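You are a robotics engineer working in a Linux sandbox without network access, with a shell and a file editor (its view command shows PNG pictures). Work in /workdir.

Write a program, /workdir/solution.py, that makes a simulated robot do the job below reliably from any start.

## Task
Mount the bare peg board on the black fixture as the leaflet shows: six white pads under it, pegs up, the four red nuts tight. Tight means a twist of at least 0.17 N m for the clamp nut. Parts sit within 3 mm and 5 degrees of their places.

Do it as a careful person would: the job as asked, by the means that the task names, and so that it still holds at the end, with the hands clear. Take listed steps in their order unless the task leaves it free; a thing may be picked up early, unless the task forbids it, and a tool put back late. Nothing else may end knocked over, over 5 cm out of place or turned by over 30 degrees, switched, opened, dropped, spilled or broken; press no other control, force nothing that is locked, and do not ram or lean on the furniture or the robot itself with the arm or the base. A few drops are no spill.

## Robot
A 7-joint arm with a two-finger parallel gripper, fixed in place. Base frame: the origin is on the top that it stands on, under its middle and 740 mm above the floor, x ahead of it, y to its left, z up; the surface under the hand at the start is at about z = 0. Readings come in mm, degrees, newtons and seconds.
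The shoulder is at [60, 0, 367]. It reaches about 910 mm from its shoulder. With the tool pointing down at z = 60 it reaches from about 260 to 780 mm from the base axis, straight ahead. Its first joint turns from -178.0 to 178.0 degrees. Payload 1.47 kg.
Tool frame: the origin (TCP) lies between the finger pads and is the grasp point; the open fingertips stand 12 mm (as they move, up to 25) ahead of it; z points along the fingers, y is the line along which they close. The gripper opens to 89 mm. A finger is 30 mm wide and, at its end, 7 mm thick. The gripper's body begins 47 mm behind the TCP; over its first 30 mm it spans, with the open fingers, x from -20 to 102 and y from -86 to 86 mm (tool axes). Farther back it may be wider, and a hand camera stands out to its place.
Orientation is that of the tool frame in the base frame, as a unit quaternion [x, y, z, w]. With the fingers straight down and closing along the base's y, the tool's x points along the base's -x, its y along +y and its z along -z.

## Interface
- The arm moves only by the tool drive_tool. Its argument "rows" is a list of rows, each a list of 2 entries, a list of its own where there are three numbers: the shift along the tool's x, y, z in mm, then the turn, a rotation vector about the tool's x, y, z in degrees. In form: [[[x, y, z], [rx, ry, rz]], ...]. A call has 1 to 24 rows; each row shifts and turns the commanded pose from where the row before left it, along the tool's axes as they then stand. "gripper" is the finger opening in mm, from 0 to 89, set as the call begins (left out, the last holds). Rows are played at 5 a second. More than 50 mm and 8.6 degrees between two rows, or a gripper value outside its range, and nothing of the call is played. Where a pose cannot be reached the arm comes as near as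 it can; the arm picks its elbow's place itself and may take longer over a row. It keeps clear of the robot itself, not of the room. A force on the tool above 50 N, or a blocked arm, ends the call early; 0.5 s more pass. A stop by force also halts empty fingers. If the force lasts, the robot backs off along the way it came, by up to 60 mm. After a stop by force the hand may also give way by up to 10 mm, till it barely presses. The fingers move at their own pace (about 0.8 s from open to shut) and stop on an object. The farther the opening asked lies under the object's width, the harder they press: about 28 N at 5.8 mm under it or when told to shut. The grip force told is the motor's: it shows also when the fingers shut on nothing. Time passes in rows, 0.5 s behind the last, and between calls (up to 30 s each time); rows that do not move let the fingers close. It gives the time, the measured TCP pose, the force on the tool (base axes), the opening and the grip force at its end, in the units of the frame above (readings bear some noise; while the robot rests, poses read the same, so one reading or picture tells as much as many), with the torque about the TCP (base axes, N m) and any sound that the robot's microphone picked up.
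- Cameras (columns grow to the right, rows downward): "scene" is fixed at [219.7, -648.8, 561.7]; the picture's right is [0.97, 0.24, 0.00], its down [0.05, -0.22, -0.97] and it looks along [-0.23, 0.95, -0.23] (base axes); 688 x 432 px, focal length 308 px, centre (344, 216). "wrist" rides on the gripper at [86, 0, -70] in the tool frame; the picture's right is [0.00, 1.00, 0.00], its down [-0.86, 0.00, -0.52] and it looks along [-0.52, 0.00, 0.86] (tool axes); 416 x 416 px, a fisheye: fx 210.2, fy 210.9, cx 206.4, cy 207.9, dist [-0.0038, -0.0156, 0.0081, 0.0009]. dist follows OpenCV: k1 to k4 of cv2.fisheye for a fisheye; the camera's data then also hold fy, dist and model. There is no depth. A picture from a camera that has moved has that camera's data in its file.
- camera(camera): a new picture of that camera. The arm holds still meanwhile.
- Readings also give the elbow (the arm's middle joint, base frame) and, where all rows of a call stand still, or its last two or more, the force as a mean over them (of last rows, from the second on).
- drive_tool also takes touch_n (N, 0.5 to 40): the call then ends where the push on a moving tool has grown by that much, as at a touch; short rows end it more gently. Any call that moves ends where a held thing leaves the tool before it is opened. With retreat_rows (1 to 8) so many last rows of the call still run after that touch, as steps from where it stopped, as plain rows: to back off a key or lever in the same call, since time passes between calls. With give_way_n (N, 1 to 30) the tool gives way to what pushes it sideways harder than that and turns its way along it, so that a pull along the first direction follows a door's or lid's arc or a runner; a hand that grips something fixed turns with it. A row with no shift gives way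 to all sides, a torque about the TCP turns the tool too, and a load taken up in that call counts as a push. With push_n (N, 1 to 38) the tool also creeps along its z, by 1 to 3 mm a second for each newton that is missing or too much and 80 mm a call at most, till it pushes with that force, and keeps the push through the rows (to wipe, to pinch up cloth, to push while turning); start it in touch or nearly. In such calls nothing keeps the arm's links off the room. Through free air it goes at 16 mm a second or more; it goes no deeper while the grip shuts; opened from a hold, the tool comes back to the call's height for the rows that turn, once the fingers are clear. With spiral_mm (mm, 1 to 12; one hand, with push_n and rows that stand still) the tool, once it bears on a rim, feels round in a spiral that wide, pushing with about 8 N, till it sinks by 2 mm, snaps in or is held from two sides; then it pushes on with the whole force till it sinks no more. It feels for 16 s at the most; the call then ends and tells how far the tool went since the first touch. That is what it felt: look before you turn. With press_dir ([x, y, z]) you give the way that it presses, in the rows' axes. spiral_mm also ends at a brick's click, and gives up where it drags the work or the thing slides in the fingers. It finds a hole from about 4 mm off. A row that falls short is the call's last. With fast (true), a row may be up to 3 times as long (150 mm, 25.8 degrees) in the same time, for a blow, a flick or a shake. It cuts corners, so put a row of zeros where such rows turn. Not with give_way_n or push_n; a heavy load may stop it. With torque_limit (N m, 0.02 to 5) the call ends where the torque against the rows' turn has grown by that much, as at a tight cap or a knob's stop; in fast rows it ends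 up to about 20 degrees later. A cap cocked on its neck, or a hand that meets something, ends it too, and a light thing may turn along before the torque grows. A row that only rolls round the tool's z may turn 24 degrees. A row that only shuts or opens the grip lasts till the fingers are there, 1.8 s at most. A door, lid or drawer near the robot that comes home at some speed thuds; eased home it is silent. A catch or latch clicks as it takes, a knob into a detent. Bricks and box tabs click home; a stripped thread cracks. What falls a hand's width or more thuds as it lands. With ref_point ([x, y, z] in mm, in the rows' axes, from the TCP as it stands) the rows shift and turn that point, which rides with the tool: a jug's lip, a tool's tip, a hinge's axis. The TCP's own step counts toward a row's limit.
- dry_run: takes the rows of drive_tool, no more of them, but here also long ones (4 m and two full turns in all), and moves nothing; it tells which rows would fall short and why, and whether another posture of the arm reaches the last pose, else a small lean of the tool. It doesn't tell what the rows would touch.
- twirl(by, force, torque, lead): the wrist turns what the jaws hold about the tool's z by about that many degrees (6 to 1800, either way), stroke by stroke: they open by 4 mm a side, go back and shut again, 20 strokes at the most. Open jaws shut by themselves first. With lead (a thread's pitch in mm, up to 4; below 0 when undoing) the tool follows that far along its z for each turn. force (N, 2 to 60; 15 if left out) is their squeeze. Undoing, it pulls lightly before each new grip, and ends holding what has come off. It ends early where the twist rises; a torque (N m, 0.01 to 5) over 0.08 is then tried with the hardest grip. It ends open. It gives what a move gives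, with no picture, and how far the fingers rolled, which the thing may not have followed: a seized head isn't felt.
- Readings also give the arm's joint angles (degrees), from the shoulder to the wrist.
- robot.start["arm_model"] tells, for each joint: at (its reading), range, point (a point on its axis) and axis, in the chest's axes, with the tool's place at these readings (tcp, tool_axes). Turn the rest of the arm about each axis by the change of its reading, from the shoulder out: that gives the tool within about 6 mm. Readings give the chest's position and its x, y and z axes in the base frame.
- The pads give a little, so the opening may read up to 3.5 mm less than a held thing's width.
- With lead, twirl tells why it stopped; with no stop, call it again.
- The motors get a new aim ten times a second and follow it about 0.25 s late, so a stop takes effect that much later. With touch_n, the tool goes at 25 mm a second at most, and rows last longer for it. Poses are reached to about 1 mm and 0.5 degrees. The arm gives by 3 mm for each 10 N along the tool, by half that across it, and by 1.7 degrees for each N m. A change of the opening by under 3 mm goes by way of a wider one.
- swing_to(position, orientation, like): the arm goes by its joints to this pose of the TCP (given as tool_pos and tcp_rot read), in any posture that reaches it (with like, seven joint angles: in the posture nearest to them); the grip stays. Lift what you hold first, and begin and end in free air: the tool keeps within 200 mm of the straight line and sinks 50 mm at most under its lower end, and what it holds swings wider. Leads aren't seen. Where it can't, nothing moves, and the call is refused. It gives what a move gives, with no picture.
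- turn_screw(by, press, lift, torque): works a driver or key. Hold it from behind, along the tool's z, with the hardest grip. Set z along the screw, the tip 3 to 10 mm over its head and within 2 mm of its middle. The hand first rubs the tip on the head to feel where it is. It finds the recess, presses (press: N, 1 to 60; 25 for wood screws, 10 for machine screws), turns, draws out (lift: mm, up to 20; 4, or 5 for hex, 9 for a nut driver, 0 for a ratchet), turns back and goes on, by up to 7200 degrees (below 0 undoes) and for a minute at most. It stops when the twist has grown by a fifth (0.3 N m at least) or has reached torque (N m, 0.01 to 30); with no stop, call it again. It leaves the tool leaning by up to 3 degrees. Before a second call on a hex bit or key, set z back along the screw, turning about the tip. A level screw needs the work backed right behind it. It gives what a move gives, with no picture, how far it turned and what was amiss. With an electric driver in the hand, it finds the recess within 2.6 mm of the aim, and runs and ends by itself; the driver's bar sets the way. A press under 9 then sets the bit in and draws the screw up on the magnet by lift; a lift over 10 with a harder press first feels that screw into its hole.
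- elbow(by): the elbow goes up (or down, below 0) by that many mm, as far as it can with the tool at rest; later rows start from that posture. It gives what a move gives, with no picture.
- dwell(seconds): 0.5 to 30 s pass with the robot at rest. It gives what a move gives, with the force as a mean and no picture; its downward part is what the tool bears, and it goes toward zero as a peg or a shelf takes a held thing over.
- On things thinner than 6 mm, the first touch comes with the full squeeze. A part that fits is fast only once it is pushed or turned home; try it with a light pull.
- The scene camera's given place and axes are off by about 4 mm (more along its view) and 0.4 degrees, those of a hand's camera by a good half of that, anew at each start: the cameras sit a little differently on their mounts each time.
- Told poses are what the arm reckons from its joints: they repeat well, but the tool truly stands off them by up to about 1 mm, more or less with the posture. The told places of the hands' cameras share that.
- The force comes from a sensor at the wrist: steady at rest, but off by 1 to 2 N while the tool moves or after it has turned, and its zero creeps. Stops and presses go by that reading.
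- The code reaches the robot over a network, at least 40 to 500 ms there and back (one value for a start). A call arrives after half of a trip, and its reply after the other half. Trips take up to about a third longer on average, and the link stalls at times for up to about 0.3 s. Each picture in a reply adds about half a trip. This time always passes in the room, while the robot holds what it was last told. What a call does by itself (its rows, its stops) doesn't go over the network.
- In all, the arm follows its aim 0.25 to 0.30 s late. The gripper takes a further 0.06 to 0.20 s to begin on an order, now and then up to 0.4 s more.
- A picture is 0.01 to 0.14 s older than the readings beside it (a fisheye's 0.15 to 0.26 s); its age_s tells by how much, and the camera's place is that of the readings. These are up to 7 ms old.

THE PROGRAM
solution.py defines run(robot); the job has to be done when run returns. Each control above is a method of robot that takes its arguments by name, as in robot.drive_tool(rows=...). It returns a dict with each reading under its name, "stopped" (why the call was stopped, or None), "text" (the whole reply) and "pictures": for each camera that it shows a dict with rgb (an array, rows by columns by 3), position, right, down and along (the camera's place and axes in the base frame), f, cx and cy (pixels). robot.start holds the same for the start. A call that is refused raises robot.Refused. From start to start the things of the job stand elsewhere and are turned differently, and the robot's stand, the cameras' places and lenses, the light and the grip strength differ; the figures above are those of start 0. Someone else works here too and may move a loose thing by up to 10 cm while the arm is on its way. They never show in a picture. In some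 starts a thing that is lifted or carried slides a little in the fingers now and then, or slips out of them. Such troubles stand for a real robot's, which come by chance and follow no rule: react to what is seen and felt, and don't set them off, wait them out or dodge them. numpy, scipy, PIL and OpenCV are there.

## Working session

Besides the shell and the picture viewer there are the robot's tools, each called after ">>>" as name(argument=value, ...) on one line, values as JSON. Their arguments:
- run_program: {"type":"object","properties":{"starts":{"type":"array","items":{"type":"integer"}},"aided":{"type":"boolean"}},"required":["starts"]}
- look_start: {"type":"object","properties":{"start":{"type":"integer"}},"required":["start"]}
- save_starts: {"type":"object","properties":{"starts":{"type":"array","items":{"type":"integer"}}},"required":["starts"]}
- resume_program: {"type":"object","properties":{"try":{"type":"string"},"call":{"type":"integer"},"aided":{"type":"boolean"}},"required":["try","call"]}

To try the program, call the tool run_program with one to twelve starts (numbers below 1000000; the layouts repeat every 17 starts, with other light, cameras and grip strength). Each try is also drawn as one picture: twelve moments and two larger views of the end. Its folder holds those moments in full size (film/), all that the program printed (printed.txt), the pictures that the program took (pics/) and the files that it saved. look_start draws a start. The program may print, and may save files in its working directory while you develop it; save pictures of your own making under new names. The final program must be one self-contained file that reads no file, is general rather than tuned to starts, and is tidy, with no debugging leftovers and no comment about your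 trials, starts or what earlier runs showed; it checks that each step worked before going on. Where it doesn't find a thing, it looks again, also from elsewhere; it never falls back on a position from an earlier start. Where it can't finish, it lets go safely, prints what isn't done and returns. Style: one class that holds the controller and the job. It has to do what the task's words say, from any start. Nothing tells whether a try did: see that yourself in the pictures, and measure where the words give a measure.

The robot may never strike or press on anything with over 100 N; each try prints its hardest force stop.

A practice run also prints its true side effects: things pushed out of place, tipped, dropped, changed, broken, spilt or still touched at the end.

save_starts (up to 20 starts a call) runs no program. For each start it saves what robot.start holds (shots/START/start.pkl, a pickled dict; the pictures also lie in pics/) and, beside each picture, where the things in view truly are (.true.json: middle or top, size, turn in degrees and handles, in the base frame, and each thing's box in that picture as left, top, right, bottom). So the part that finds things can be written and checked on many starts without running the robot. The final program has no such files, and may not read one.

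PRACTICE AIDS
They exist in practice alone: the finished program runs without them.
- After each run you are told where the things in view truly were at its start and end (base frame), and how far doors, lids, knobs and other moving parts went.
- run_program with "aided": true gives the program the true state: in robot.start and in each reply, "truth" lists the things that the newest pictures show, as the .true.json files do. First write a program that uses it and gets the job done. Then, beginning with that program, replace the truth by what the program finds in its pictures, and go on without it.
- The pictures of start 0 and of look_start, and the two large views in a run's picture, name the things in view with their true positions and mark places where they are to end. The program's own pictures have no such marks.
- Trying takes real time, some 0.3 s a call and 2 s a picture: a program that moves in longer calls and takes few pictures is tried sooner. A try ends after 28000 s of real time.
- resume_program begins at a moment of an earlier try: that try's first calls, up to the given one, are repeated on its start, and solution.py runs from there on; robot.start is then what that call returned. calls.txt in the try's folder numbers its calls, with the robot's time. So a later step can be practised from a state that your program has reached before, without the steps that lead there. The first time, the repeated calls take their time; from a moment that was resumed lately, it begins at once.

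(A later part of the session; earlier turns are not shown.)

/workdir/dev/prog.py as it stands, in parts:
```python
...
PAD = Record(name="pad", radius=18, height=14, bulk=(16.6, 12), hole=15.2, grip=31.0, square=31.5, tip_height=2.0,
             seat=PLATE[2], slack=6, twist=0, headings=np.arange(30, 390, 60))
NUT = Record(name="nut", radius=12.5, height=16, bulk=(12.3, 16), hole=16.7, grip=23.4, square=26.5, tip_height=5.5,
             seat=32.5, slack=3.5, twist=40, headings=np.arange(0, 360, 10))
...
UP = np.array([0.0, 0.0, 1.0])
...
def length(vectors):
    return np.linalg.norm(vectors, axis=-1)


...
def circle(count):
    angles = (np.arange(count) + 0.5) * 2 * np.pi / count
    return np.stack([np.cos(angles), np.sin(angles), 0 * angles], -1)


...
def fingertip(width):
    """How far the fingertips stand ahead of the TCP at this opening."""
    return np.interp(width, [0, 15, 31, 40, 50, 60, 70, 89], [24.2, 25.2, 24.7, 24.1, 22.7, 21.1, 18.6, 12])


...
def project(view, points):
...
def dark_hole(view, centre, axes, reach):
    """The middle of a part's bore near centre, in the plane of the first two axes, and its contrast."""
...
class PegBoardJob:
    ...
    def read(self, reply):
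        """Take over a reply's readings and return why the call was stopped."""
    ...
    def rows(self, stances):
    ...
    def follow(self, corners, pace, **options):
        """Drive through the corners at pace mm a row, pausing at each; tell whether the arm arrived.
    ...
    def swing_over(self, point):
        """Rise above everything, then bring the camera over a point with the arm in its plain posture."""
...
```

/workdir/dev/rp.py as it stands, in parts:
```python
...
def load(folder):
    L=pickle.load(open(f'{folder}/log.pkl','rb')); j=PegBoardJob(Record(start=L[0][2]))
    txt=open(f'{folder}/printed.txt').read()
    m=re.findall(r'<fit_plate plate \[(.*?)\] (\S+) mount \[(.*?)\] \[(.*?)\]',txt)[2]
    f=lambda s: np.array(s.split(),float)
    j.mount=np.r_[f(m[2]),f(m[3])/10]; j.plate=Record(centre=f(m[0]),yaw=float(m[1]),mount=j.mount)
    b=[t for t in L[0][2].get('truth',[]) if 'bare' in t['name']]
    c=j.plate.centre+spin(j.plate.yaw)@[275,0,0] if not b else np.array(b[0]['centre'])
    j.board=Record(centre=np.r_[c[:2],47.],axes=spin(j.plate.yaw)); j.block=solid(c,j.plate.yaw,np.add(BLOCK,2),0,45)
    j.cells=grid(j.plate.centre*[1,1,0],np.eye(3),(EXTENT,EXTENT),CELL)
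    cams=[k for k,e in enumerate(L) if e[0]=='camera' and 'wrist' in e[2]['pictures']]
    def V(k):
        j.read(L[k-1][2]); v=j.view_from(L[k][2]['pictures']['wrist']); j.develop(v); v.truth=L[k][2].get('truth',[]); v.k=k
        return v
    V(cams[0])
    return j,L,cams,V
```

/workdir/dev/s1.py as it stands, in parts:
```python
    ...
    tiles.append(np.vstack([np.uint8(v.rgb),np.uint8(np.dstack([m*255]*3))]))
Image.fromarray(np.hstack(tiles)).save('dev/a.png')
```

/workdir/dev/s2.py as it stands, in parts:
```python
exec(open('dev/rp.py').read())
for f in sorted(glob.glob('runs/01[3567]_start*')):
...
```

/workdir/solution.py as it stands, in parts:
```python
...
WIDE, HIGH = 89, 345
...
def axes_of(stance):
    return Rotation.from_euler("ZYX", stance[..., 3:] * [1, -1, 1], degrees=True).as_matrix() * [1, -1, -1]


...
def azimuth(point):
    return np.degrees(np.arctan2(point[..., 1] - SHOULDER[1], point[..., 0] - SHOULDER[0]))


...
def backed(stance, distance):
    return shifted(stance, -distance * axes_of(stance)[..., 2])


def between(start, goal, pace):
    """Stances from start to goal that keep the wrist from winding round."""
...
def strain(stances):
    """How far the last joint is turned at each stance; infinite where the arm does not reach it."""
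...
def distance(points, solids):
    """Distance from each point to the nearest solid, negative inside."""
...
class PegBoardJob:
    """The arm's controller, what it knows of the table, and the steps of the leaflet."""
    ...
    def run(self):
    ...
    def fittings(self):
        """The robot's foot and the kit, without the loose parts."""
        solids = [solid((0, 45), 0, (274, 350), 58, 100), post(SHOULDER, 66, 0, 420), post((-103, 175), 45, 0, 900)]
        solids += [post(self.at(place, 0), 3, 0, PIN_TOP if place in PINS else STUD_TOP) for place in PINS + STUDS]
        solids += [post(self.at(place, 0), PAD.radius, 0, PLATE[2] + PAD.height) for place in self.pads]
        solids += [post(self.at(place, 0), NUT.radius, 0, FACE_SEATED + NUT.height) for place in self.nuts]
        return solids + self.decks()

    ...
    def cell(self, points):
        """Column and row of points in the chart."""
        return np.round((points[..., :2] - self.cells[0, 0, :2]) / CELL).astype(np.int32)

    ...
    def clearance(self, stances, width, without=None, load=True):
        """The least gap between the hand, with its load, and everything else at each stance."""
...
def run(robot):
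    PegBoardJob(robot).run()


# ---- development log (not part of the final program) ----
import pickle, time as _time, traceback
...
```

View /workdir/runs/018_start13/film.png

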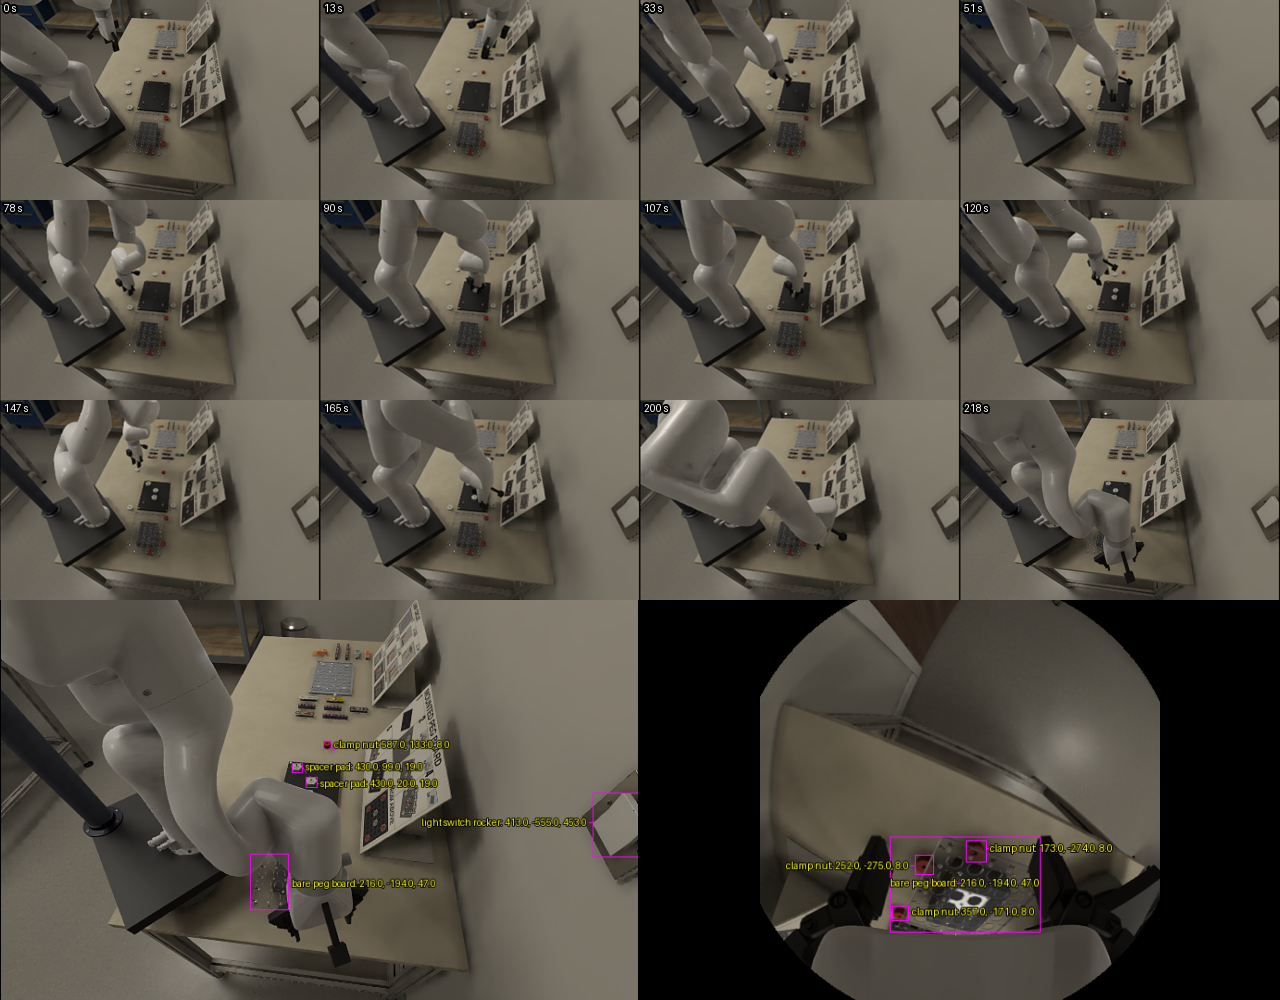

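```bash
cd /workdir; grep -n -B8 -A8 "travel FAILED" runs/018_start13/printed.txt | cut -c1-260; grep -h -B2 -A6 "held_slide -[23]" runs/018_start7/printed.txt | cut -c1-200; grep -h -B2 -A6 "held_slide -1.5" runs/018_start16/printed.txt | cut -c1-200
```

```text
119-    #117 drive 4 {'gripper': 45.0} t=180.3 p=[442.2, -132.2, 71.0] w=45.1 g=0.0 F=[0.1, -0.9, -2.0] j=[-84, 43, 58, 136, -66, 39, -112]   
120-    #119 camera
121-<look view p(237,15) n(586,133) p(443,-132) n(356,-171)
122-    #121 drive 2 {'gripper': 45.0} t=182.7 p=[443.0, -131.7, 70.9] w=45.1 g=0.0 F=[-0.1, -0.9, -2.2] j=[-84, 43, 58, 136, -66, 39, -112]   
123->close_on pad@[ 443.2 -131.8    0. ] [ 443.2 -131.8   26.7  139.3    0.     0. ] 45.0
124-    #122 drive 16 {'touch_n': 5} t=186.4 p=[443.8, -131.7, 26.3] w=45.1 g=0.0 F=[0.0, -0.3, 0.0] j=[-77, 48, 50, 133, -74, 36, -107]   
125-    #123 drive 5 {'gripper': 0} t=188.4 p=[443.9, -131.7, 26.5] w=31.4 g=23.3 F=[0.0, -0.3, 0.7] j=[-77, 48, 50, 133, -74, 36, -107]   
126-<close_on True 
127:  travel FAILED [310.6 -20.   75.2 374.9   0.    0. ]
128->set_aside
129-    #125 drive 24  t=194.2 p=[376.4, -227.1, 259.2] w=31.4 g=24.0 F=[0.1, 1.1, 1.8] j=[-147, 25, 114, 138, -28, 56, -57]   
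130-    #126 drive 24  t=199.6 p=[308.8, -320.9, 50.2] w=31.4 g=24.1 F=[0.0, 1.0, 1.5] j=[-98, 34, 38, 137, -54, 25, 39]   
131-    #127 drive 23 {'touch_n': 3} t=204.3 p=[308.5, -321.6, 26.5] w=30.7 g=24.0 F=[0.3, 0.1, 0.6] j=[-93, 38, 33, 135, -58, 23, 42] stopped in row 21: the force on the tool changed by as much as was asked; the commanded po  
132-    #128 drive 5 {'gripper': 46} t=206.3 p=[308.5, -321.6, 26.5] w=46.1 g=0.0 F=[0.2, 0.2, 0.1] j=[-93, 38, 33, 135, -58, 23, 42]   
133-    #129 drive 4  t=207.7 p=[308.4, -321.5, 61.0] w=46.1 g=0.0 F=[-0.3, 0.1, 0.4] j=[-98, 32, 40, 138, -50, 26, 36]   
134->inspect pad [ 309.6 -322.     0. ] [0. 0. 1.]
135-    #131 drive 4 {'gripper': 89} t=209.2 p=[265.0, -264.5, 115.9] w=88.3 g=0.0 F=[0.3, -0.4, 0.7] j=[-126, 5, 66, 163, -32, 6, 23]   
    #105 drive 12  t=152.2 p=[475.1, 184.4, 74.5] w=30.8 g=22.2 F=[0.2, -0.3, -0.5] j=[10, 27, 12, 131, -14, 23, 4]   
    #107 camera
<held_slide -2.3 
    #108 drive 2  t=154.2 p=[478.1, 185.9, 69.9] w=30.8 g=21.7 F=[0.0, -0.4, -0.6] j=[11, 28, 12, 130, -14, 23, 4]   
>feel_down pad [475.6 184.5  38.5  30.    0.    0. ]
    #109 drive 24 {'touch_n': 6} t=156.1 p=[477.9, 186.0, 63.4] w=30.8 g=21.5 F=[0.3, 0.0, 0.6] j=[11, 29, 11, 130, -14, 22, 4] stopped in row 6: the force on the tool changed by as much as was asked;
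    #110 drive 3 {'push_n': 8, 'spiral_mm': 4} t=162.8 p=[476.4, 183.9, 37.0] w=30.8 g=22.0 F=[0.2, 0.2, 0.8] j=[13, 33, 9, 129, -16, 19, 6] stopped in row 3: it sank and bears again, or is held from 
<feel_down True 
    #111 drive 5 {'gripper': 43.0} t=164.8 p=[476.5, 183.9, 37.0] w=43.0 g=0.1 F=[0.1, -0.1, 0.1] j=[13, 33, 9, 129, -16, 19, 6]   
--
    #122 drive 10  t=180.1 p=[475.1, 296.7, 75.3] w=30.8 g=21.4 F=[0.1, -0.1, -0.9] j=[23, 33, 12, 119, -14, 29, 15]   
    #124 camera
<held_slide -3.2 
    #125 drive 2  t=182.2 p=[479.2, 298.6, 69.5] w=30.8 g=21.5 F=[0.3, -0.2, -0.9] j=[23, 35, 12, 117, -14, 29, 15]   
>feel_down pad [475.5 296.5  38.1  30.    0.    0. ]
    #126 drive 24 {'touch_n': 6} t=184.7 p=[479.2, 298.8, 61.9] w=30.8 g=22.3 F=[0.1, -0.1, 0.5] j=[23, 36, 12, 117, -14, 28, 15] stopped in row 9: the force on the tool changed by as much as was aske
    #127 drive 3 {'push_n': 8, 'spiral_mm': 4} t=193.4 p=[476.7, 296.7, 37.1] w=30.8 g=22.0 F=[-0.1, 0.0, 1.0] j=[24, 39, 10, 116, -15, 26, 16] stopped in row 3: it sank and bears again, or is held fr
<feel_down True 
    #128 drive 5 {'gripper': 43.0} t=195.4 p=[476.7, 296.7, 37.0] w=43.0 g=0.0 F=[0.1, 0.1, 0.0] j=[24, 39, 10, 116, -15, 26, 16]   
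    #255 drive 17  t=401.3 p=[495.5, 345.0, 79.5] w=23.6 g=27.5 F=[-0.2, -0.3, 0.1] j=[23, 40, 17, 107, -18, 36, -30]   
    #257 camera
<held_slide -1.5 
    #258 drive 2  t=403.5 p=[496.0, 347.0, 75.2] w=23.6 g=28.0 F=[-0.4, -0.2, 0.3] j=[23, 40, 16, 106, -18, 36, -29]   
>feel_down nut [495.1 345.7  63.4  80.    0.    0. ]
    #259 drive 14 {'touch_n': 6} t=405.8 p=[495.2, 346.9, 68.8] w=23.6 g=27.9 F=[-0.5, -0.6, 0.8] j=[23, 41, 16, 106, -18, 35, -29] stopped in row 8: the force on the tool changed by as much as was as
    #260 drive 3 {'push_n': 8, 'spiral_mm': 4} t=413.2 p=[494.4, 345.9, 63.5] w=23.2 g=27.8 F=[0.3, 0.0, 0.1] j=[23, 41, 16, 108, -19, 32, -30] stopped in row 3: it sank and bears again, or is held fr
<feel_down True 
>tighten
```

```bash
cd /workdir; cat > dev/h1.py <<'EOF'
exec(open('dev/rp.py').read())
from PIL import Image
tiles=[]
for f in sys.argv[1:]:
    j,L,cams,V=load(f); txt=open(f+'/printed.txt').read()
    for k,val in re.findall(r'#(\d+) camera[^\n]*\n<held_slide (\S+)',txt):
        v=V(int(k)); kind=PAD if j.width>28 else NUT
        mid=np.array([0,0,fingertip(kind.grip)+kind.tip_height-kind.height/2])
        exp=j.position+j.axes@(mid-(kind.hole-kind.height/2)*UP)
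        c,con=dark_hole(v,exp,j.axes,7)
        near_=[t for t in v.truth if t['name'].endswith(kind.name) and length(np.array(t['centre'])-j.position)<35]
        tr=(np.array(near_[0]['centre'])-j.position)@j.axes-mid if near_ else None
        print(f[-7:],k,val,'offset',(c-exp)@j.axes,'contrast %.2f'%con,'truth',tr)
        px=project(v,exp); im=cv2.getRectSubPix(np.uint8(v.rgb),(70,70),tuple(px.astype(float))); im=cv2.resize(im,(210,210),interpolation=cv2.INTER_CUBIC)
        q=(project(v,c)-px)*3+104.5; cv2.circle(im,(int(q[0]),int(q[1])),2,(0,255,0),-1); cv2.circle(im,(104,104),2,(0,0,255),-1)
        cv2.putText(im,f"{k} {val}",(2,14),0,0.5,(255,255,0),1); tiles.append(im)
while len(tiles)%7: tiles.append(np.zeros_like(tiles[0]))
Image.fromarray(np.vstack([np.hstack(tiles[i:i+7]) for i in range(0,len(tiles),7)])).save('dev/a.png')
EOF
python dev/h1.py runs/018_start7 runs/017_start3 runs/018_start16
```

```text
_start7 54 -0.0 offset [-0.25 -0.25  0.  ] contrast 0.79 truth [-0.13 -0.13 -0.6 ]
_start7 70 0.3 offset [-0.5  -0.25 -0.  ] contrast 0.79 truth [-0.18  0.06 -0.5 ]
_start7 90 -0.5 offset [-0.5  0.  -0. ] contrast 0.80 truth [-0.31  0.31  0.7 ]
_start7 107 -2.3 offset [-3.25 -0.25 -0.  ] contrast 0.78 truth [-0.74  0.43 -2.2 ]
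_start7 124 -3.2 offset [-4.75 -0.25 -0.  ] contrast 0.76 truth [-1.23  0.16 -3.7 ]
_start7 142 -0.2 offset [ 0.25 -0.25 -0.  ] contrast 0.78 truth [-0.16  0.23  0.2 ]
_start7 192 0.5 offset [ 0.5 -0.5  0. ] contrast 0.73 truth [ 0.19  0.55 -0.14]
_start7 218 1.0 offset [ 0.75 -0.25 -0.  ] contrast 0.71 truth [0.07 0.37 0.16]
_start7 242 0.5 offset [ 2.  -0.5 -0. ] contrast 0.75 truth [0.53 0.17 0.76]
_start7 279 0.3 offset [ 0.25 -0.5  -0.  ] contrast 0.72 truth [-0.08  0.7   0.56]
_start3 57 0.2 offset [-0.25  0.75 -0.  ] contrast 0.73 truth [-1.09  0.6  -0.2 ]
_start3 73 0.0 offset [-0.5   0.75  0.  ] contrast 0.74 truth [-0.39  0.34 -0.8 ]
_start3 93 -0.3 offset [0.25 0.5  0.  ] contrast 0.68 truth [0.39 0.17 0.1 ]
_start3 110 0.5 offset [ 0.25  0.75 -0.  ] contrast 0.77 truth [-0.21  0.32 -0.6 ]
_start3 160 -3.3 offset [-3.   0.5  0. ] contrast 0.74 truth [ 0.37  0.24 -2.7 ]
_start3 190 0.5 offset [ 2.25  0.5  -0.  ] contrast 0.72 truth [0.24 0.47 0.8 ]
_start3 240 0.3 offset [0.5 1.  0. ] contrast 0.75 truth [-0.01  1.12  0.16]
_start3 278 0.5 offset [0.5 1.  0. ] contrast 0.72 truth [-0.48  0.12 -0.24]
_start3 315 0.7 offset [ 0.75  1.   -0.  ] contrast 0.73 truth [-0.61  1.13  0.66]
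_start3 343 -0.0 offset [ 0.75  0.75 -0.  ] contrast 0.73 truth [-0.11  0.04  0.16]
start16 57 0.0 offset [ 0.5  1.  -0. ] contrast 0.69 truth [-1.15 -0.45  0.61]
start16 73 1.0 offset [1.25 1.   0.  ] contrast 0.75 truth [ 0.46 -0.38 -0.6 ]
start16 93 0.0 offset [0.25 1.   0.  ] contrast 0.71 truth [-1.53 -0.57  0.5 ]
start16 127 -0.2 offset [0.75 1.25 0.  ] contrast 0.75 truth [-0.72  0.17  0.8 ]
start16 171 0.0 offset [0.5 1.  0. ] contrast 0.76 truth [-0.64  0.4   0.1 ]
start16 208 1.3 offset [ 1.    1.25 -0.  ] contrast 0.71 truth [ 0.03 -0.14  0.2 ]
start16 257 -1.5 offset [-0.5   0.75 -0.  ] contrast 0.73 truth [-0.97 -0.1   0.16]
start16 282 0.5 offset [-0.5  1.  -0. ] contrast 0.71 truth [-0.27  0.17 -0.54]
start16 306 -1.0 offset [-0.5  1.  -0. ] contrast 0.74 truth [-0.66 -0.26  0.16]
start16 330 0.5 offset [ 1.75  0.75 -0.  ] contrast 0.72 truth [ 1.23 -0.85  0.36]
```

View /workdir/dev/a.png

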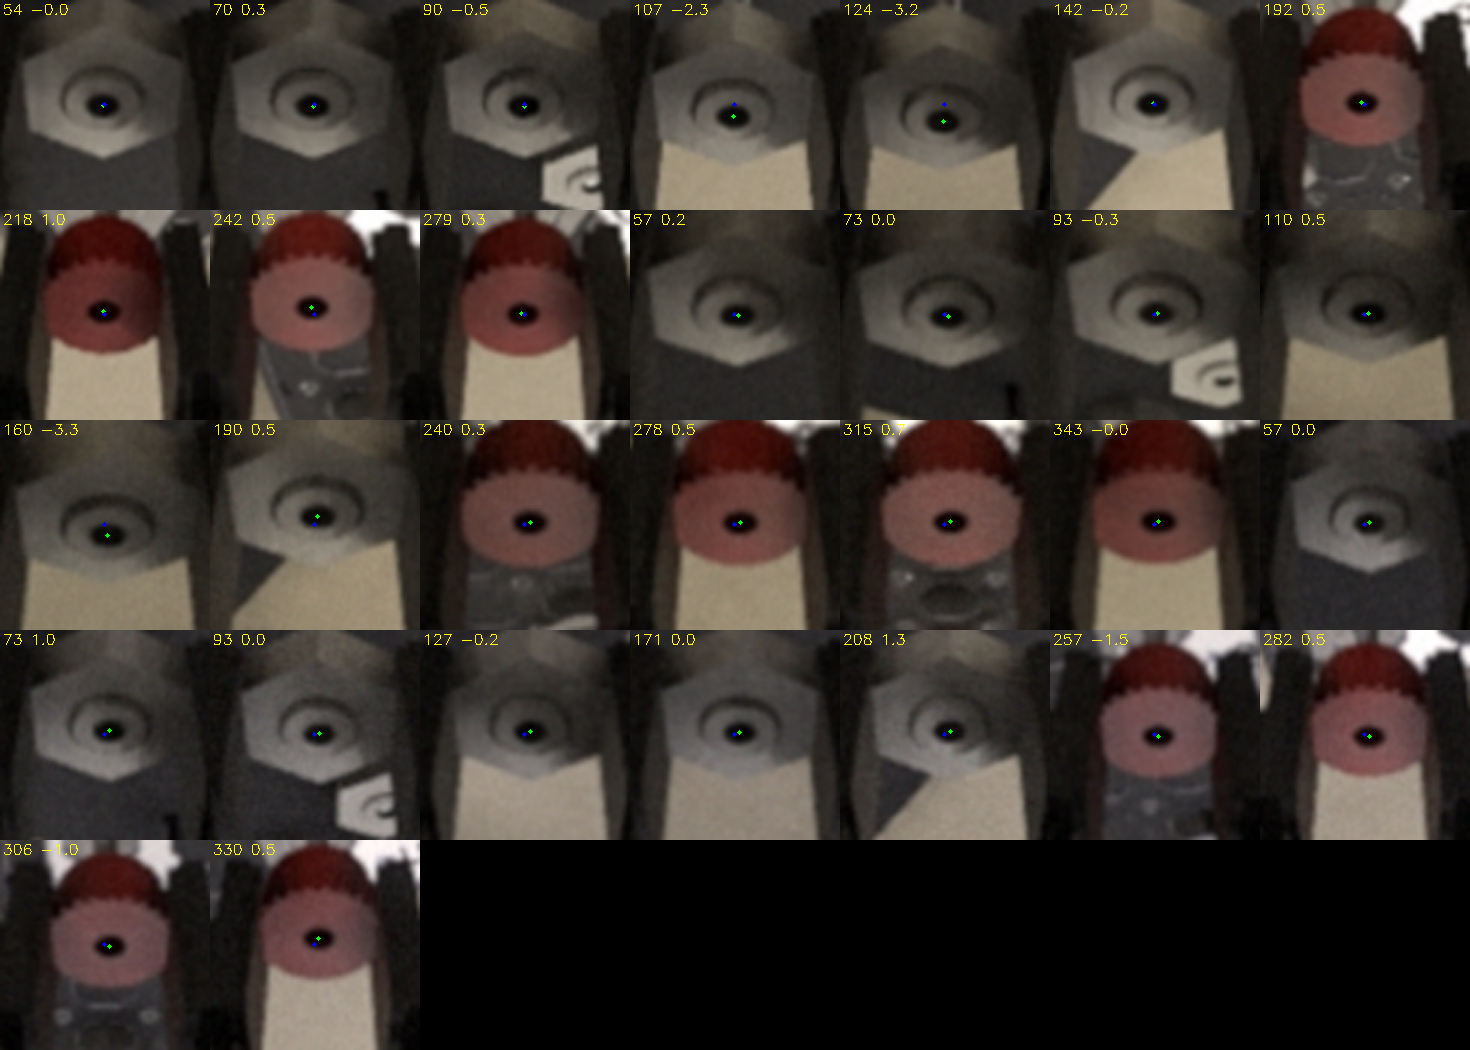

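```bash
cd /workdir; cat > dev/replay.py <<'EOF'
"""Re-run a logged try's own program on its logged replies, up to a call; returns (module, job)."""
import pickle, types, io, contextlib
import numpy as np
class Stop(BaseException): pass
def replay(folder, upto, source=None):
    L = pickle.load(open(f'{folder}/log.pkl', 'rb'))
    src = open(source or f'{folder}/solution.py').read().split('# ---- development log')[0]
    m = types.ModuleType('m'); exec(compile(src, 'prog', 'exec'), m.__dict__)
    class R:
        start = L[0][2]; n = 0
        class Refused(Exception): pass
        def __getattr__(s, name):
            def call(**k):
                s.n += 1
                if s.n > upto: raise Stop
                assert L[s.n][0] == name, (s.n, name, L[s.n][0])
                if isinstance(L[s.n][2], str): raise s.Refused
                return L[s.n][2]
            return call
    j = m.PegBoardJob(R())
    try: j.run()
    except Stop: pass
    np.set_printoptions(precision=1, suppress=True, linewidth=200)
    return m, j, L
def chart_png(m, j, name='dev/a.png'):
    import cv2
    img = np.uint8(np.clip(255 - (j.clutter < 0).sum(0) * 10 - 60 * (j.clutter[0] < 0), 0, 255)); img = cv2.cvtColor(img, cv2.COLOR_GRAY2BGR)
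    img[m.distance(j.cells + [0, 0, 10], j.fittings()) < 0] = (255, 150, 0); img[m.distance(j.cells + [0, 0, 70], j.fittings()) < 0] = (150, 150, 0)
    for p in j.loose: cv2.circle(img, tuple(map(int, j.cell(p.foot))), 4, (0, 0, 255) if p.kind is m.NUT else (0, 180, 0), -1)
    cv2.circle(img, tuple(map(int, j.cell(j.position))), 6, (255, 0, 255), 1)
    cv2.imwrite(name, cv2.resize(img[::-1], None, fx=2.5, fy=2.5, interpolation=cv2.INTER_NEAREST))
EOF
cat > dev/r1.py <<'EOF'
import sys; sys.path.insert(0,'dev')
from replay import *
m,j,L=replay('runs/018_start13',123); globals().update({k:v for k,v in m.__dict__.items() if not k.startswith('__')})
goal=np.array([310.6,-20,75.2,374.9,0,0]); self=j; width=j.width
print(j.command)
for height in (55, 70, 85, 100, 125, 160, 200, 260, HIGH):
    out, over = (backed(s, max(0, height - s[2]) / -axes_of(s)[2, 2]) for s in (self.command, goal))
    hub = np.r_[self.plate.centre[:2], height, azimuth(self.plate.centre), 0, 0]
    for corners in ([out, over], [out, hub, over]):
        crossing = np.vstack([between(a, b, 10) for a, b in zip(corners, corners[1:])])
        stances = np.vstack([crossing, between(over, goal, 10)])
        gaps = self.clearance(stances, width); st=strain(stances)
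        print(height,len(corners),gaps[:len(crossing)].min().round(1),gaps.argmin(),len(crossing),gaps.min().round(1),stances[gaps.argmin()],np.flatnonzero(~np.isfinite(st)),gaps[:4])
chart_png(m,j)
EOF
time python dev/r1.py
```

```text
[ 443.4 -131.8   26.6  139.4   -0.     0. ]
55 2 -4.4 4 19 -4.4 [ 408.5 -102.4   60.3  105.4   -0.     0. ] [18 19] [17.7  8.5  6.  -1.4]
55 3 2.0 17 32 2.0 [414.5 -19.2  55.   19.5  -0.    0. ] [31 32] [18.6 13.1  7.2  4.2]
70 2 5.9 5 19 5.9 [401.5 -96.5  71.6  98.7  -0.    0. ] [18 19] [25.6 19.9 12.   6.3]
70 3 9.1 30 32 9.1 [319.6 -18.2  74.7  13.7   0.    0. ] [31 32] [27.9 22.6 19.4 18.1]
85 2 19.3 19 19 11.6 [310.6 -20.   75.2  14.9   0.    0. ] [18 19] [37.7 29.8 23.  20.2]
85 3 19.3 32 32 11.6 [310.6 -20.   75.2  14.9   0.    0. ] [31 32] [39.4 34.8 29.8 27.1]
100 2 34.3 21 19 11.6 [310.6 -20.   75.2  14.9   0.    0. ] [17 18 19 20 21] [48.3 41.6 36.9 35.2]
100 3 34.3 34 32 11.6 [310.6 -20.   75.2  14.9   0.    0. ] [31 32 33 34] [50.7 45.4 41.6 39.7]
125 2 59.3 23 19 11.6 [310.6 -20.   75.2  14.9   0.    0. ] [17 18 19 20 21 22 23] [68.8 64.2 61.2 60.1]
125 3 59.3 36 32 11.6 [310.6 -20.   75.2  14.9   0.    0. ] [30 31 32 33 34 35 36] [66.6 66.8 64.3 63. ]
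160 2 83.3 27 19 11.6 [310.6 -20.   75.2  14.9   0.    0. ] [18 19 20 21 22 23 24 25 26 27] [83.3 92.5 95.8 95.1]
160 3 81.1 40 32 11.6 [310.6 -20.   75.2  14.9   0.    0. ] [31 32 33 34 35 36 37 38 39 40] [81.1 85.5 87.6 92.6]
200 2 100.1 31 19 11.6 [310.6 -20.   75.2  14.9   0.    0. ] [21 22 23 24 25 26 27 28 29 30 31] [100.1 108.2 113.2 118.4]
200 3 97.4 44 32 11.6 [310.6 -20.   75.2  14.9   0.    0. ] [34 35 36 37 38 39 40 41 42 43 44] [ 97.4 101.1 104.2 109.6]
260 2 120.9 37 19 11.6 [310.6 -20.   75.2  14.9   0.    0. ] [27 28 29 30 31 32 33 34 35 36 37] [123.4 132.3 138.7 143.8]
260 3 120.9 50 32 11.6 [310.6 -20.   75.2  14.9   0.    0. ] [40 41 42 43 44 45 46 47 48 49 50] [121.2 126.5 129.4 134.5]
345 2 124.3 45 19 11.6 [310.6 -20.   75.2  14.9   0.    0. ] [35 36 37 38 39 40 41 42 43 44 45] [158.9 167.7 174.1 179.2]
345 3 124.3 58 32 11.6 [310.6 -20.   75.2  14.9   0.    0. ] [48 49 50 51 52 53 54 55 56 57 58] [156.8 162.  164.9 169.9]
real	0m17.482s
user	0m17.441s
sys	0m0.181s
```

View /workdir/dev/a.png

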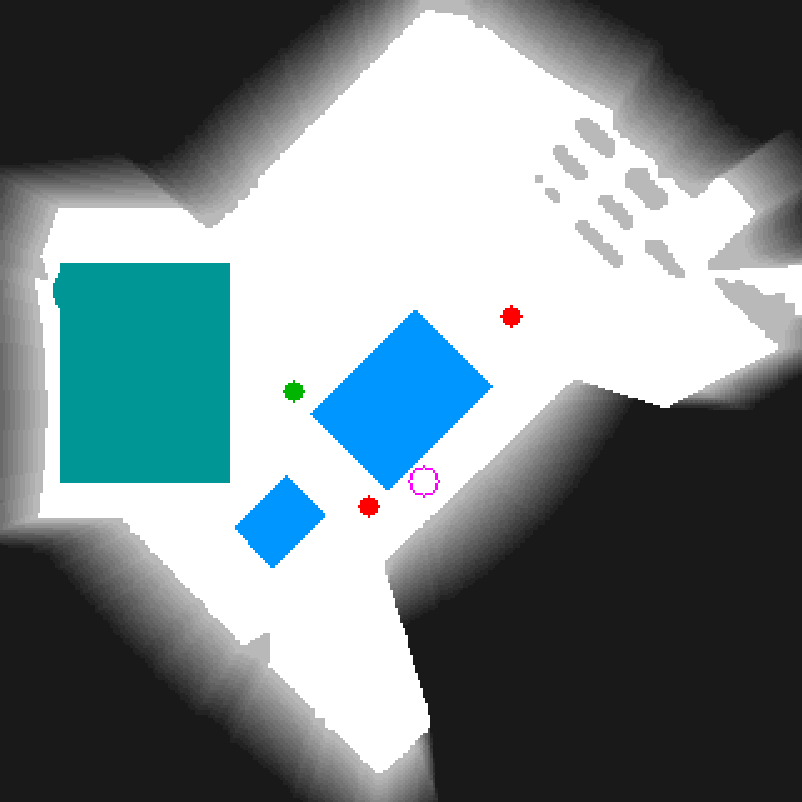

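```bash
cd /workdir; cat > dev/t_reach.py <<'EOF'

def run(robot):
    j = PegBoardJob(robot)
    j.swing_over(np.array([410., 0, 0]))
    j.follow([np.array([400., 0, 150, 0, 0, 0])], 42)
    for z in (30, 60, 80, 120, 200, 300):
        for lean in (0, 10, 25, -20):
            out = []
            for heading in (0, 60, 120):
                lo, hi = 100, 330
                for _ in range(5):
                    r = (lo + hi) / 2
                    goal = np.array([60 + r, 0, z, heading, lean, 0])
                    st = between(j.command, goal, 20)
                    picks = np.linspace(len(st) - 1, 0, min(8, len(st))).astype(int)[::-1]
                    o = robot.dry_run(rows=j.rows(st[picks]))
                    if 'would fall short' in o: lo = r; why = str(o['would fall short'])[:60]
                    else: hi = r
                rs = np.arange(100, 400.)
                S = np.array([[60 + r, 0, z, heading, lean, 0] for r in rs])
                out.append(f'h{heading}: real {hi:.0f} model {rs[np.isfinite(strain(S))][0]:.0f}')
            print('z', z, 'lean', lean, out, why)
EOF
cat dev/prog.py dev/t_reach.py > solution.py
```

```text
(no output)
```

>>> run_program(starts=[13], aided=true)

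```text
start 13: the program ran to its end; ended at 28 s after 363 calls; force stops 0; side effects: none; picture: runs/019_start13/film.png
truly, at the start (base frame, mm): spacer pad middle [292.0, 125.0, 7.0], turned -20.0 degrees; spacer pad middle [237.0, 15.0, 7.0], turned 165.0 degrees; spacer pad middle [457.0, 273.0, 7.0], turned -83.0 degrees; spacer pad middle [335.0, 199.0, 7.0], turned -172.0 degrees; spacer pad middle [526.0, 154.0, 7.0], turned 28.0 degrees; spacer pad middle [444.0, -132.0, 7.0], turned 0.0 degrees; bare peg board middle [216.0, -194.0, 47.0], turned -135.0 degrees; clamp nut middle [357.0, -171.0, 8.0], turned -111.0 degrees; clamp nut middle [587.0, 133.0, 8.0], turned -116.0 degrees; clamp nut middle [252.0, -275.0, 8.0], turned 146.0 degrees; clamp nut middle [173.0, -274.0, 8.0], turned 105.0 degrees; brown led block middle [633.0, 329.0, 13.0], turned -135.0 degrees
truly, at the end (base frame, mm): spacer pad middle [292.0, 125.0, 7.0], turned -20.0 degrees; spacer pad middle [237.0, 15.0, 7.0], turned 165.0 degrees; spacer pad middle [457.0, 273.0, 7.0], turned -83.0 degrees; spacer pad middle [335.0, 199.0, 7.0], turned -172.0 degrees; spacer pad middle [526.0, 154.0, 7.0], turned 28.0 degrees; spacer pad middle [444.0, -132.0, 7.0], turned 0.0 degrees; bare peg board middle [216.0, -194.0, 47.0], turned -135.0 degrees; clamp nut middle [357.0, -171.0, 8.0], turned -111.0 degrees; clamp nut middle [587.0, 133.0, 8.0], turned -116.0 degrees; clamp nut middle [252.0, -275.0, 8.0], turned 146.0 degrees; clamp nut middle [173.0, -274.0, 8.0], turned 105.0 degrees; fixture leaflet middle [598.0, -181.0, 133.0], turned -136.0 degrees; four-stud bridge middle [718.0, 244.0, 12.0], turned -135.0 degrees
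n 0 ['h0: real 165 model 257', 'h60: real 165 model 257', 'h120: real 165 model 257'] row 8 (row 8: joint 4 at its end (1 is at the shoulder); sho
z 80 lean 10 ['h0: real 158 model 294', 'h60: real 165 model 193', 'h120: real 143 model 228'] row 8 (row 8: joint 4 at its end (1 is at the shoulder); sho
z 80 lean 25 ['h0: real 208 model 332', 'h60: real 172 model 207', 'h120: real 136 model 280'] row 8 (row 8: the arm would meet the robot's body; short by 
z 80 lean -20 ['h0: real 107 model 170', 'h60: real 136 model 195', 'h120: real 172 model 282'] row 8 (row 8: the arm would meet the robot's body; short by 
z 120 lean 0 ['h0: real 186 model 261', 'h60: real 186 model 261', 'h120: real 186 model 261'] row 8 (row 8: the arm would meet the robot's body; short by 
z 120 lean 10 ['h0: real 215 model 302', 'h60: real 193 model 274', 'h120: real 158 model 235'] row 8 (row 8: the arm would meet the robot's body; short by 
z 120 lean 25 ['h0: real 222 model 350', 'h60: real 201 model 266', 'h120: real 136 model 184'] row 8 (row 8: the arm would meet the robot's body; short by 
z 120 lean -20 ['h0: real 107 model 172', 'h60: real 136 model 202', 'h120: real 208 model 270'] row 8 (row 8: the arm would meet the robot's body; short by 
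z 200 lean 0 ['h0: real 136 model 243', 'h60: real 136 model 243', 'h120: real 136 model 243'] row 8 (row 8: joint 2, 4 at its end (1 is at the shoulder); 
z 200 lean 10 ['h0: real 193 model 292', 'h60: real 165 model 264', 'h120: real 129 model 216'] row 8 (row 8: the arm would meet the robot's body; short by 
z 200 lean 25 ['h0: real 280 model 357', 'h60: real 186 model 279', 'h120: real 129 model 166'] row 8 (row 8: the arm would meet the robot's body; short by 
z 200 lean -20 ['h0: real 107 model 148', 'h60: real 122 model 183', 'h120: real 165 model 277'] row 8 (row 8: joint 2, 4 at its end (1 is at the shoulder); 
z 300 lean 0 ['h0: real 122 model 119', 'h60: real 129 model 119', 'h120: real 143 model 119'] row 8 (row 8: the arm would meet the robot's body; short by 
z 300 lean 10 ['h0: real 143 model 206', 'h60: real 143 model 159', 'h120: real 129 model 100'] row 8 (row 8: the arm would meet the robot's body; short by 
z 300 lean 25 ['h0: real 172 model 310', 'h60: real 150 model 197', 'h120: real 122 model 100'] row 8 (row 8: the arm would meet the robot's body; short by 
z 300 lean -20 ['h0: real 107 model 100', 'h60: real 122 model 100', 'h120: real 165 model 100'] row 8 (row 8: the arm would meet the robot's body; short by
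```

```bash
cd /workdir; cut -c1-190 runs/019_start13/printed.txt; python - <<'EOF'
import pickle,numpy as np
s=pickle.load(open('/workdir/shots/13/start.pkl','rb'))
for k,v in s['arm_model'].items(): print(k,v)
EOF
```

```text
z 30 lean 0 ['h0: real 143 model 238', 'h60: real 158 model 238', 'h120: real 158 model 238'] row 8 (row 8: the arm would meet the robot's body; short by 
z 30 lean 10 ['h0: real 158 model 269', 'h60: real 165 model 242', 'h120: real 150 model 184'] row 8 (row 8: the arm would meet the robot's body; short by 
z 30 lean 25 ['h0: real 208 model 288', 'h60: real 172 model 219', 'h120: real 143 model 355'] row 8 (row 8: the arm would meet the robot's body; short by 
z 30 lean -20 ['h0: real 107 model 155', 'h60: real 143 model 106', 'h120: real 172 model 231'] row 8 (row 8: the arm would meet the robot's body; short by 
z 60 lean 0 ['h0: real 143 model 251', 'h60: real 150 model 251', 'h120: real 150 model 251'] row 8 (row 8: the arm would meet the robot's body; short by 
z 60 lean 10 ['h0: real 158 model 286', 'h60: real 165 model 232', 'h120: real 143 model 248'] row 8 (row 8: the arm would meet the robot's body; short by 
z 60 lean 25 ['h0: real 208 model 318', 'h60: real 179 model 219', 'h120: real 136 model 315'] row 8 (row 8: the arm would meet the robot's body; short by 
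z 60 lean -20 ['h0: real 107 model 166', 'h60: real 136 model 185', 'h120: real 172 model 228'] row 8 (row 8: the arm would meet the robot's body; short by 
z 80 lean 0 ['h0: real 165 model 257', 'h60: real 165 model 257', 'h120: real 165 model 257'] row 8 (row 8: joint 4 at its end (1 is at the shoulder); sho
z 80 lean 10 ['h0: real 158 model 294', 'h60: real 165 model 193', 'h120: real 143 model 228'] row 8 (row 8: joint 4 at its end (1 is at the shoulder); sho
z 80 lean 25 ['h0: real 208 model 332', 'h60: real 172 model 207', 'h120: real 136 model 280'] row 8 (row 8: the arm would meet the robot's body; short by 
z 80 lean -20 ['h0: real 107 model 170', 'h60: real 136 model 195', 'h120: real 172 model 282'] row 8 (row 8: the arm would meet the robot's body; short by 
z 120 lean 0 ['h0: real 186 model 261', 'h60: real 186 model 261', 'h120: real 186 model 261'] row 8 (row 8: the arm would meet the robot's body; short by 
z 120 lean 10 ['h0: real 215 model 302', 'h60: real 193 model 274', 'h120: real 158 model 235'] row 8 (row 8: the arm would meet the robot's body; short by 
z 120 lean 25 ['h0: real 222 model 350', 'h60: real 201 model 266', 'h120: real 136 model 184'] row 8 (row 8: the arm would meet the robot's body; short by 
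z 120 lean -20 ['h0: real 107 model 172', 'h60: real 136 model 202', 'h120: real 208 model 270'] row 8 (row 8: the arm would meet the robot's body; short by 
z 200 lean 0 ['h0: real 136 model 243', 'h60: real 136 model 243', 'h120: real 136 model 243'] row 8 (row 8: joint 2, 4 at its end (1 is at the shoulder); 
z 200 lean 10 ['h0: real 193 model 292', 'h60: real 165 model 264', 'h120: real 129 model 216'] row 8 (row 8: the arm would meet the robot's body; short by 
z 200 lean 25 ['h0: real 280 model 357', 'h60: real 186 model 279', 'h120: real 129 model 166'] row 8 (row 8: the arm would meet the robot's body; short by 
z 200 lean -20 ['h0: real 107 model 148', 'h60: real 122 model 183', 'h120: real 165 model 277'] row 8 (row 8: joint 2, 4 at its end (1 is at the shoulder); 
z 300 lean 0 ['h0: real 122 model 119', 'h60: real 129 model 119', 'h120: real 143 model 119'] row 8 (row 8: the arm would meet the robot's body; short by 
z 300 lean 10 ['h0: real 143 model 206', 'h60: real 143 model 159', 'h120: real 129 model 100'] row 8 (row 8: the arm would meet the robot's body; short by 
z 300 lean 25 ['h0: real 172 model 310', 'h60: real 150 model 197', 'h120: real 122 model 100'] row 8 (row 8: the arm would meet the robot's body; short by 
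z 300 lean -20 ['h0: real 107 model 100', 'h60: real 122 model 100', 'h120: real 165 model 100'] row 8 (row 8: the arm would meet the robot's body; short by 
at [43.49, -24.0, -0.54, 147.6, -0.2, 56.37, -136.91]
range [[-175.0, 175.0], [-116.0, 118.0], [-175.0, 175.0], [-3.0, 181.0], [-175.0, 175.0], [-95.0, 178.0], [-175.0, 175.0]]
point [[60.0, 0.0, 0.0], [60.0, 0.0, 0.0], [-26.4, -82.0, 267.7], [8.7, -49.4, 289.1], [248.4, 174.8, 164.0], [248.4, 174.8, 164.0], [303.8, 226.8, 67.1]]
axis [[0.0, 0.0, 1.0], [-0.6882, 0.7255, 0.0], [-0.295, -0.2799, 0.9136], [-0.6819, 0.7314, 0.0038], [0.6077, 0.5695, -0.5535], [-0.6834, 0.7301, 0.0009], [-0.0003, 0.001, -1.0]]
slides [False, False, False, False, False, False, False]
tcp [303.8, 226.9, -82.7]
tool_axes [[-1.0, -0.0004, 0.0003], [-0.0004, 1.0, 0.001], [-0.0003, 0.001, -1.0]]
```

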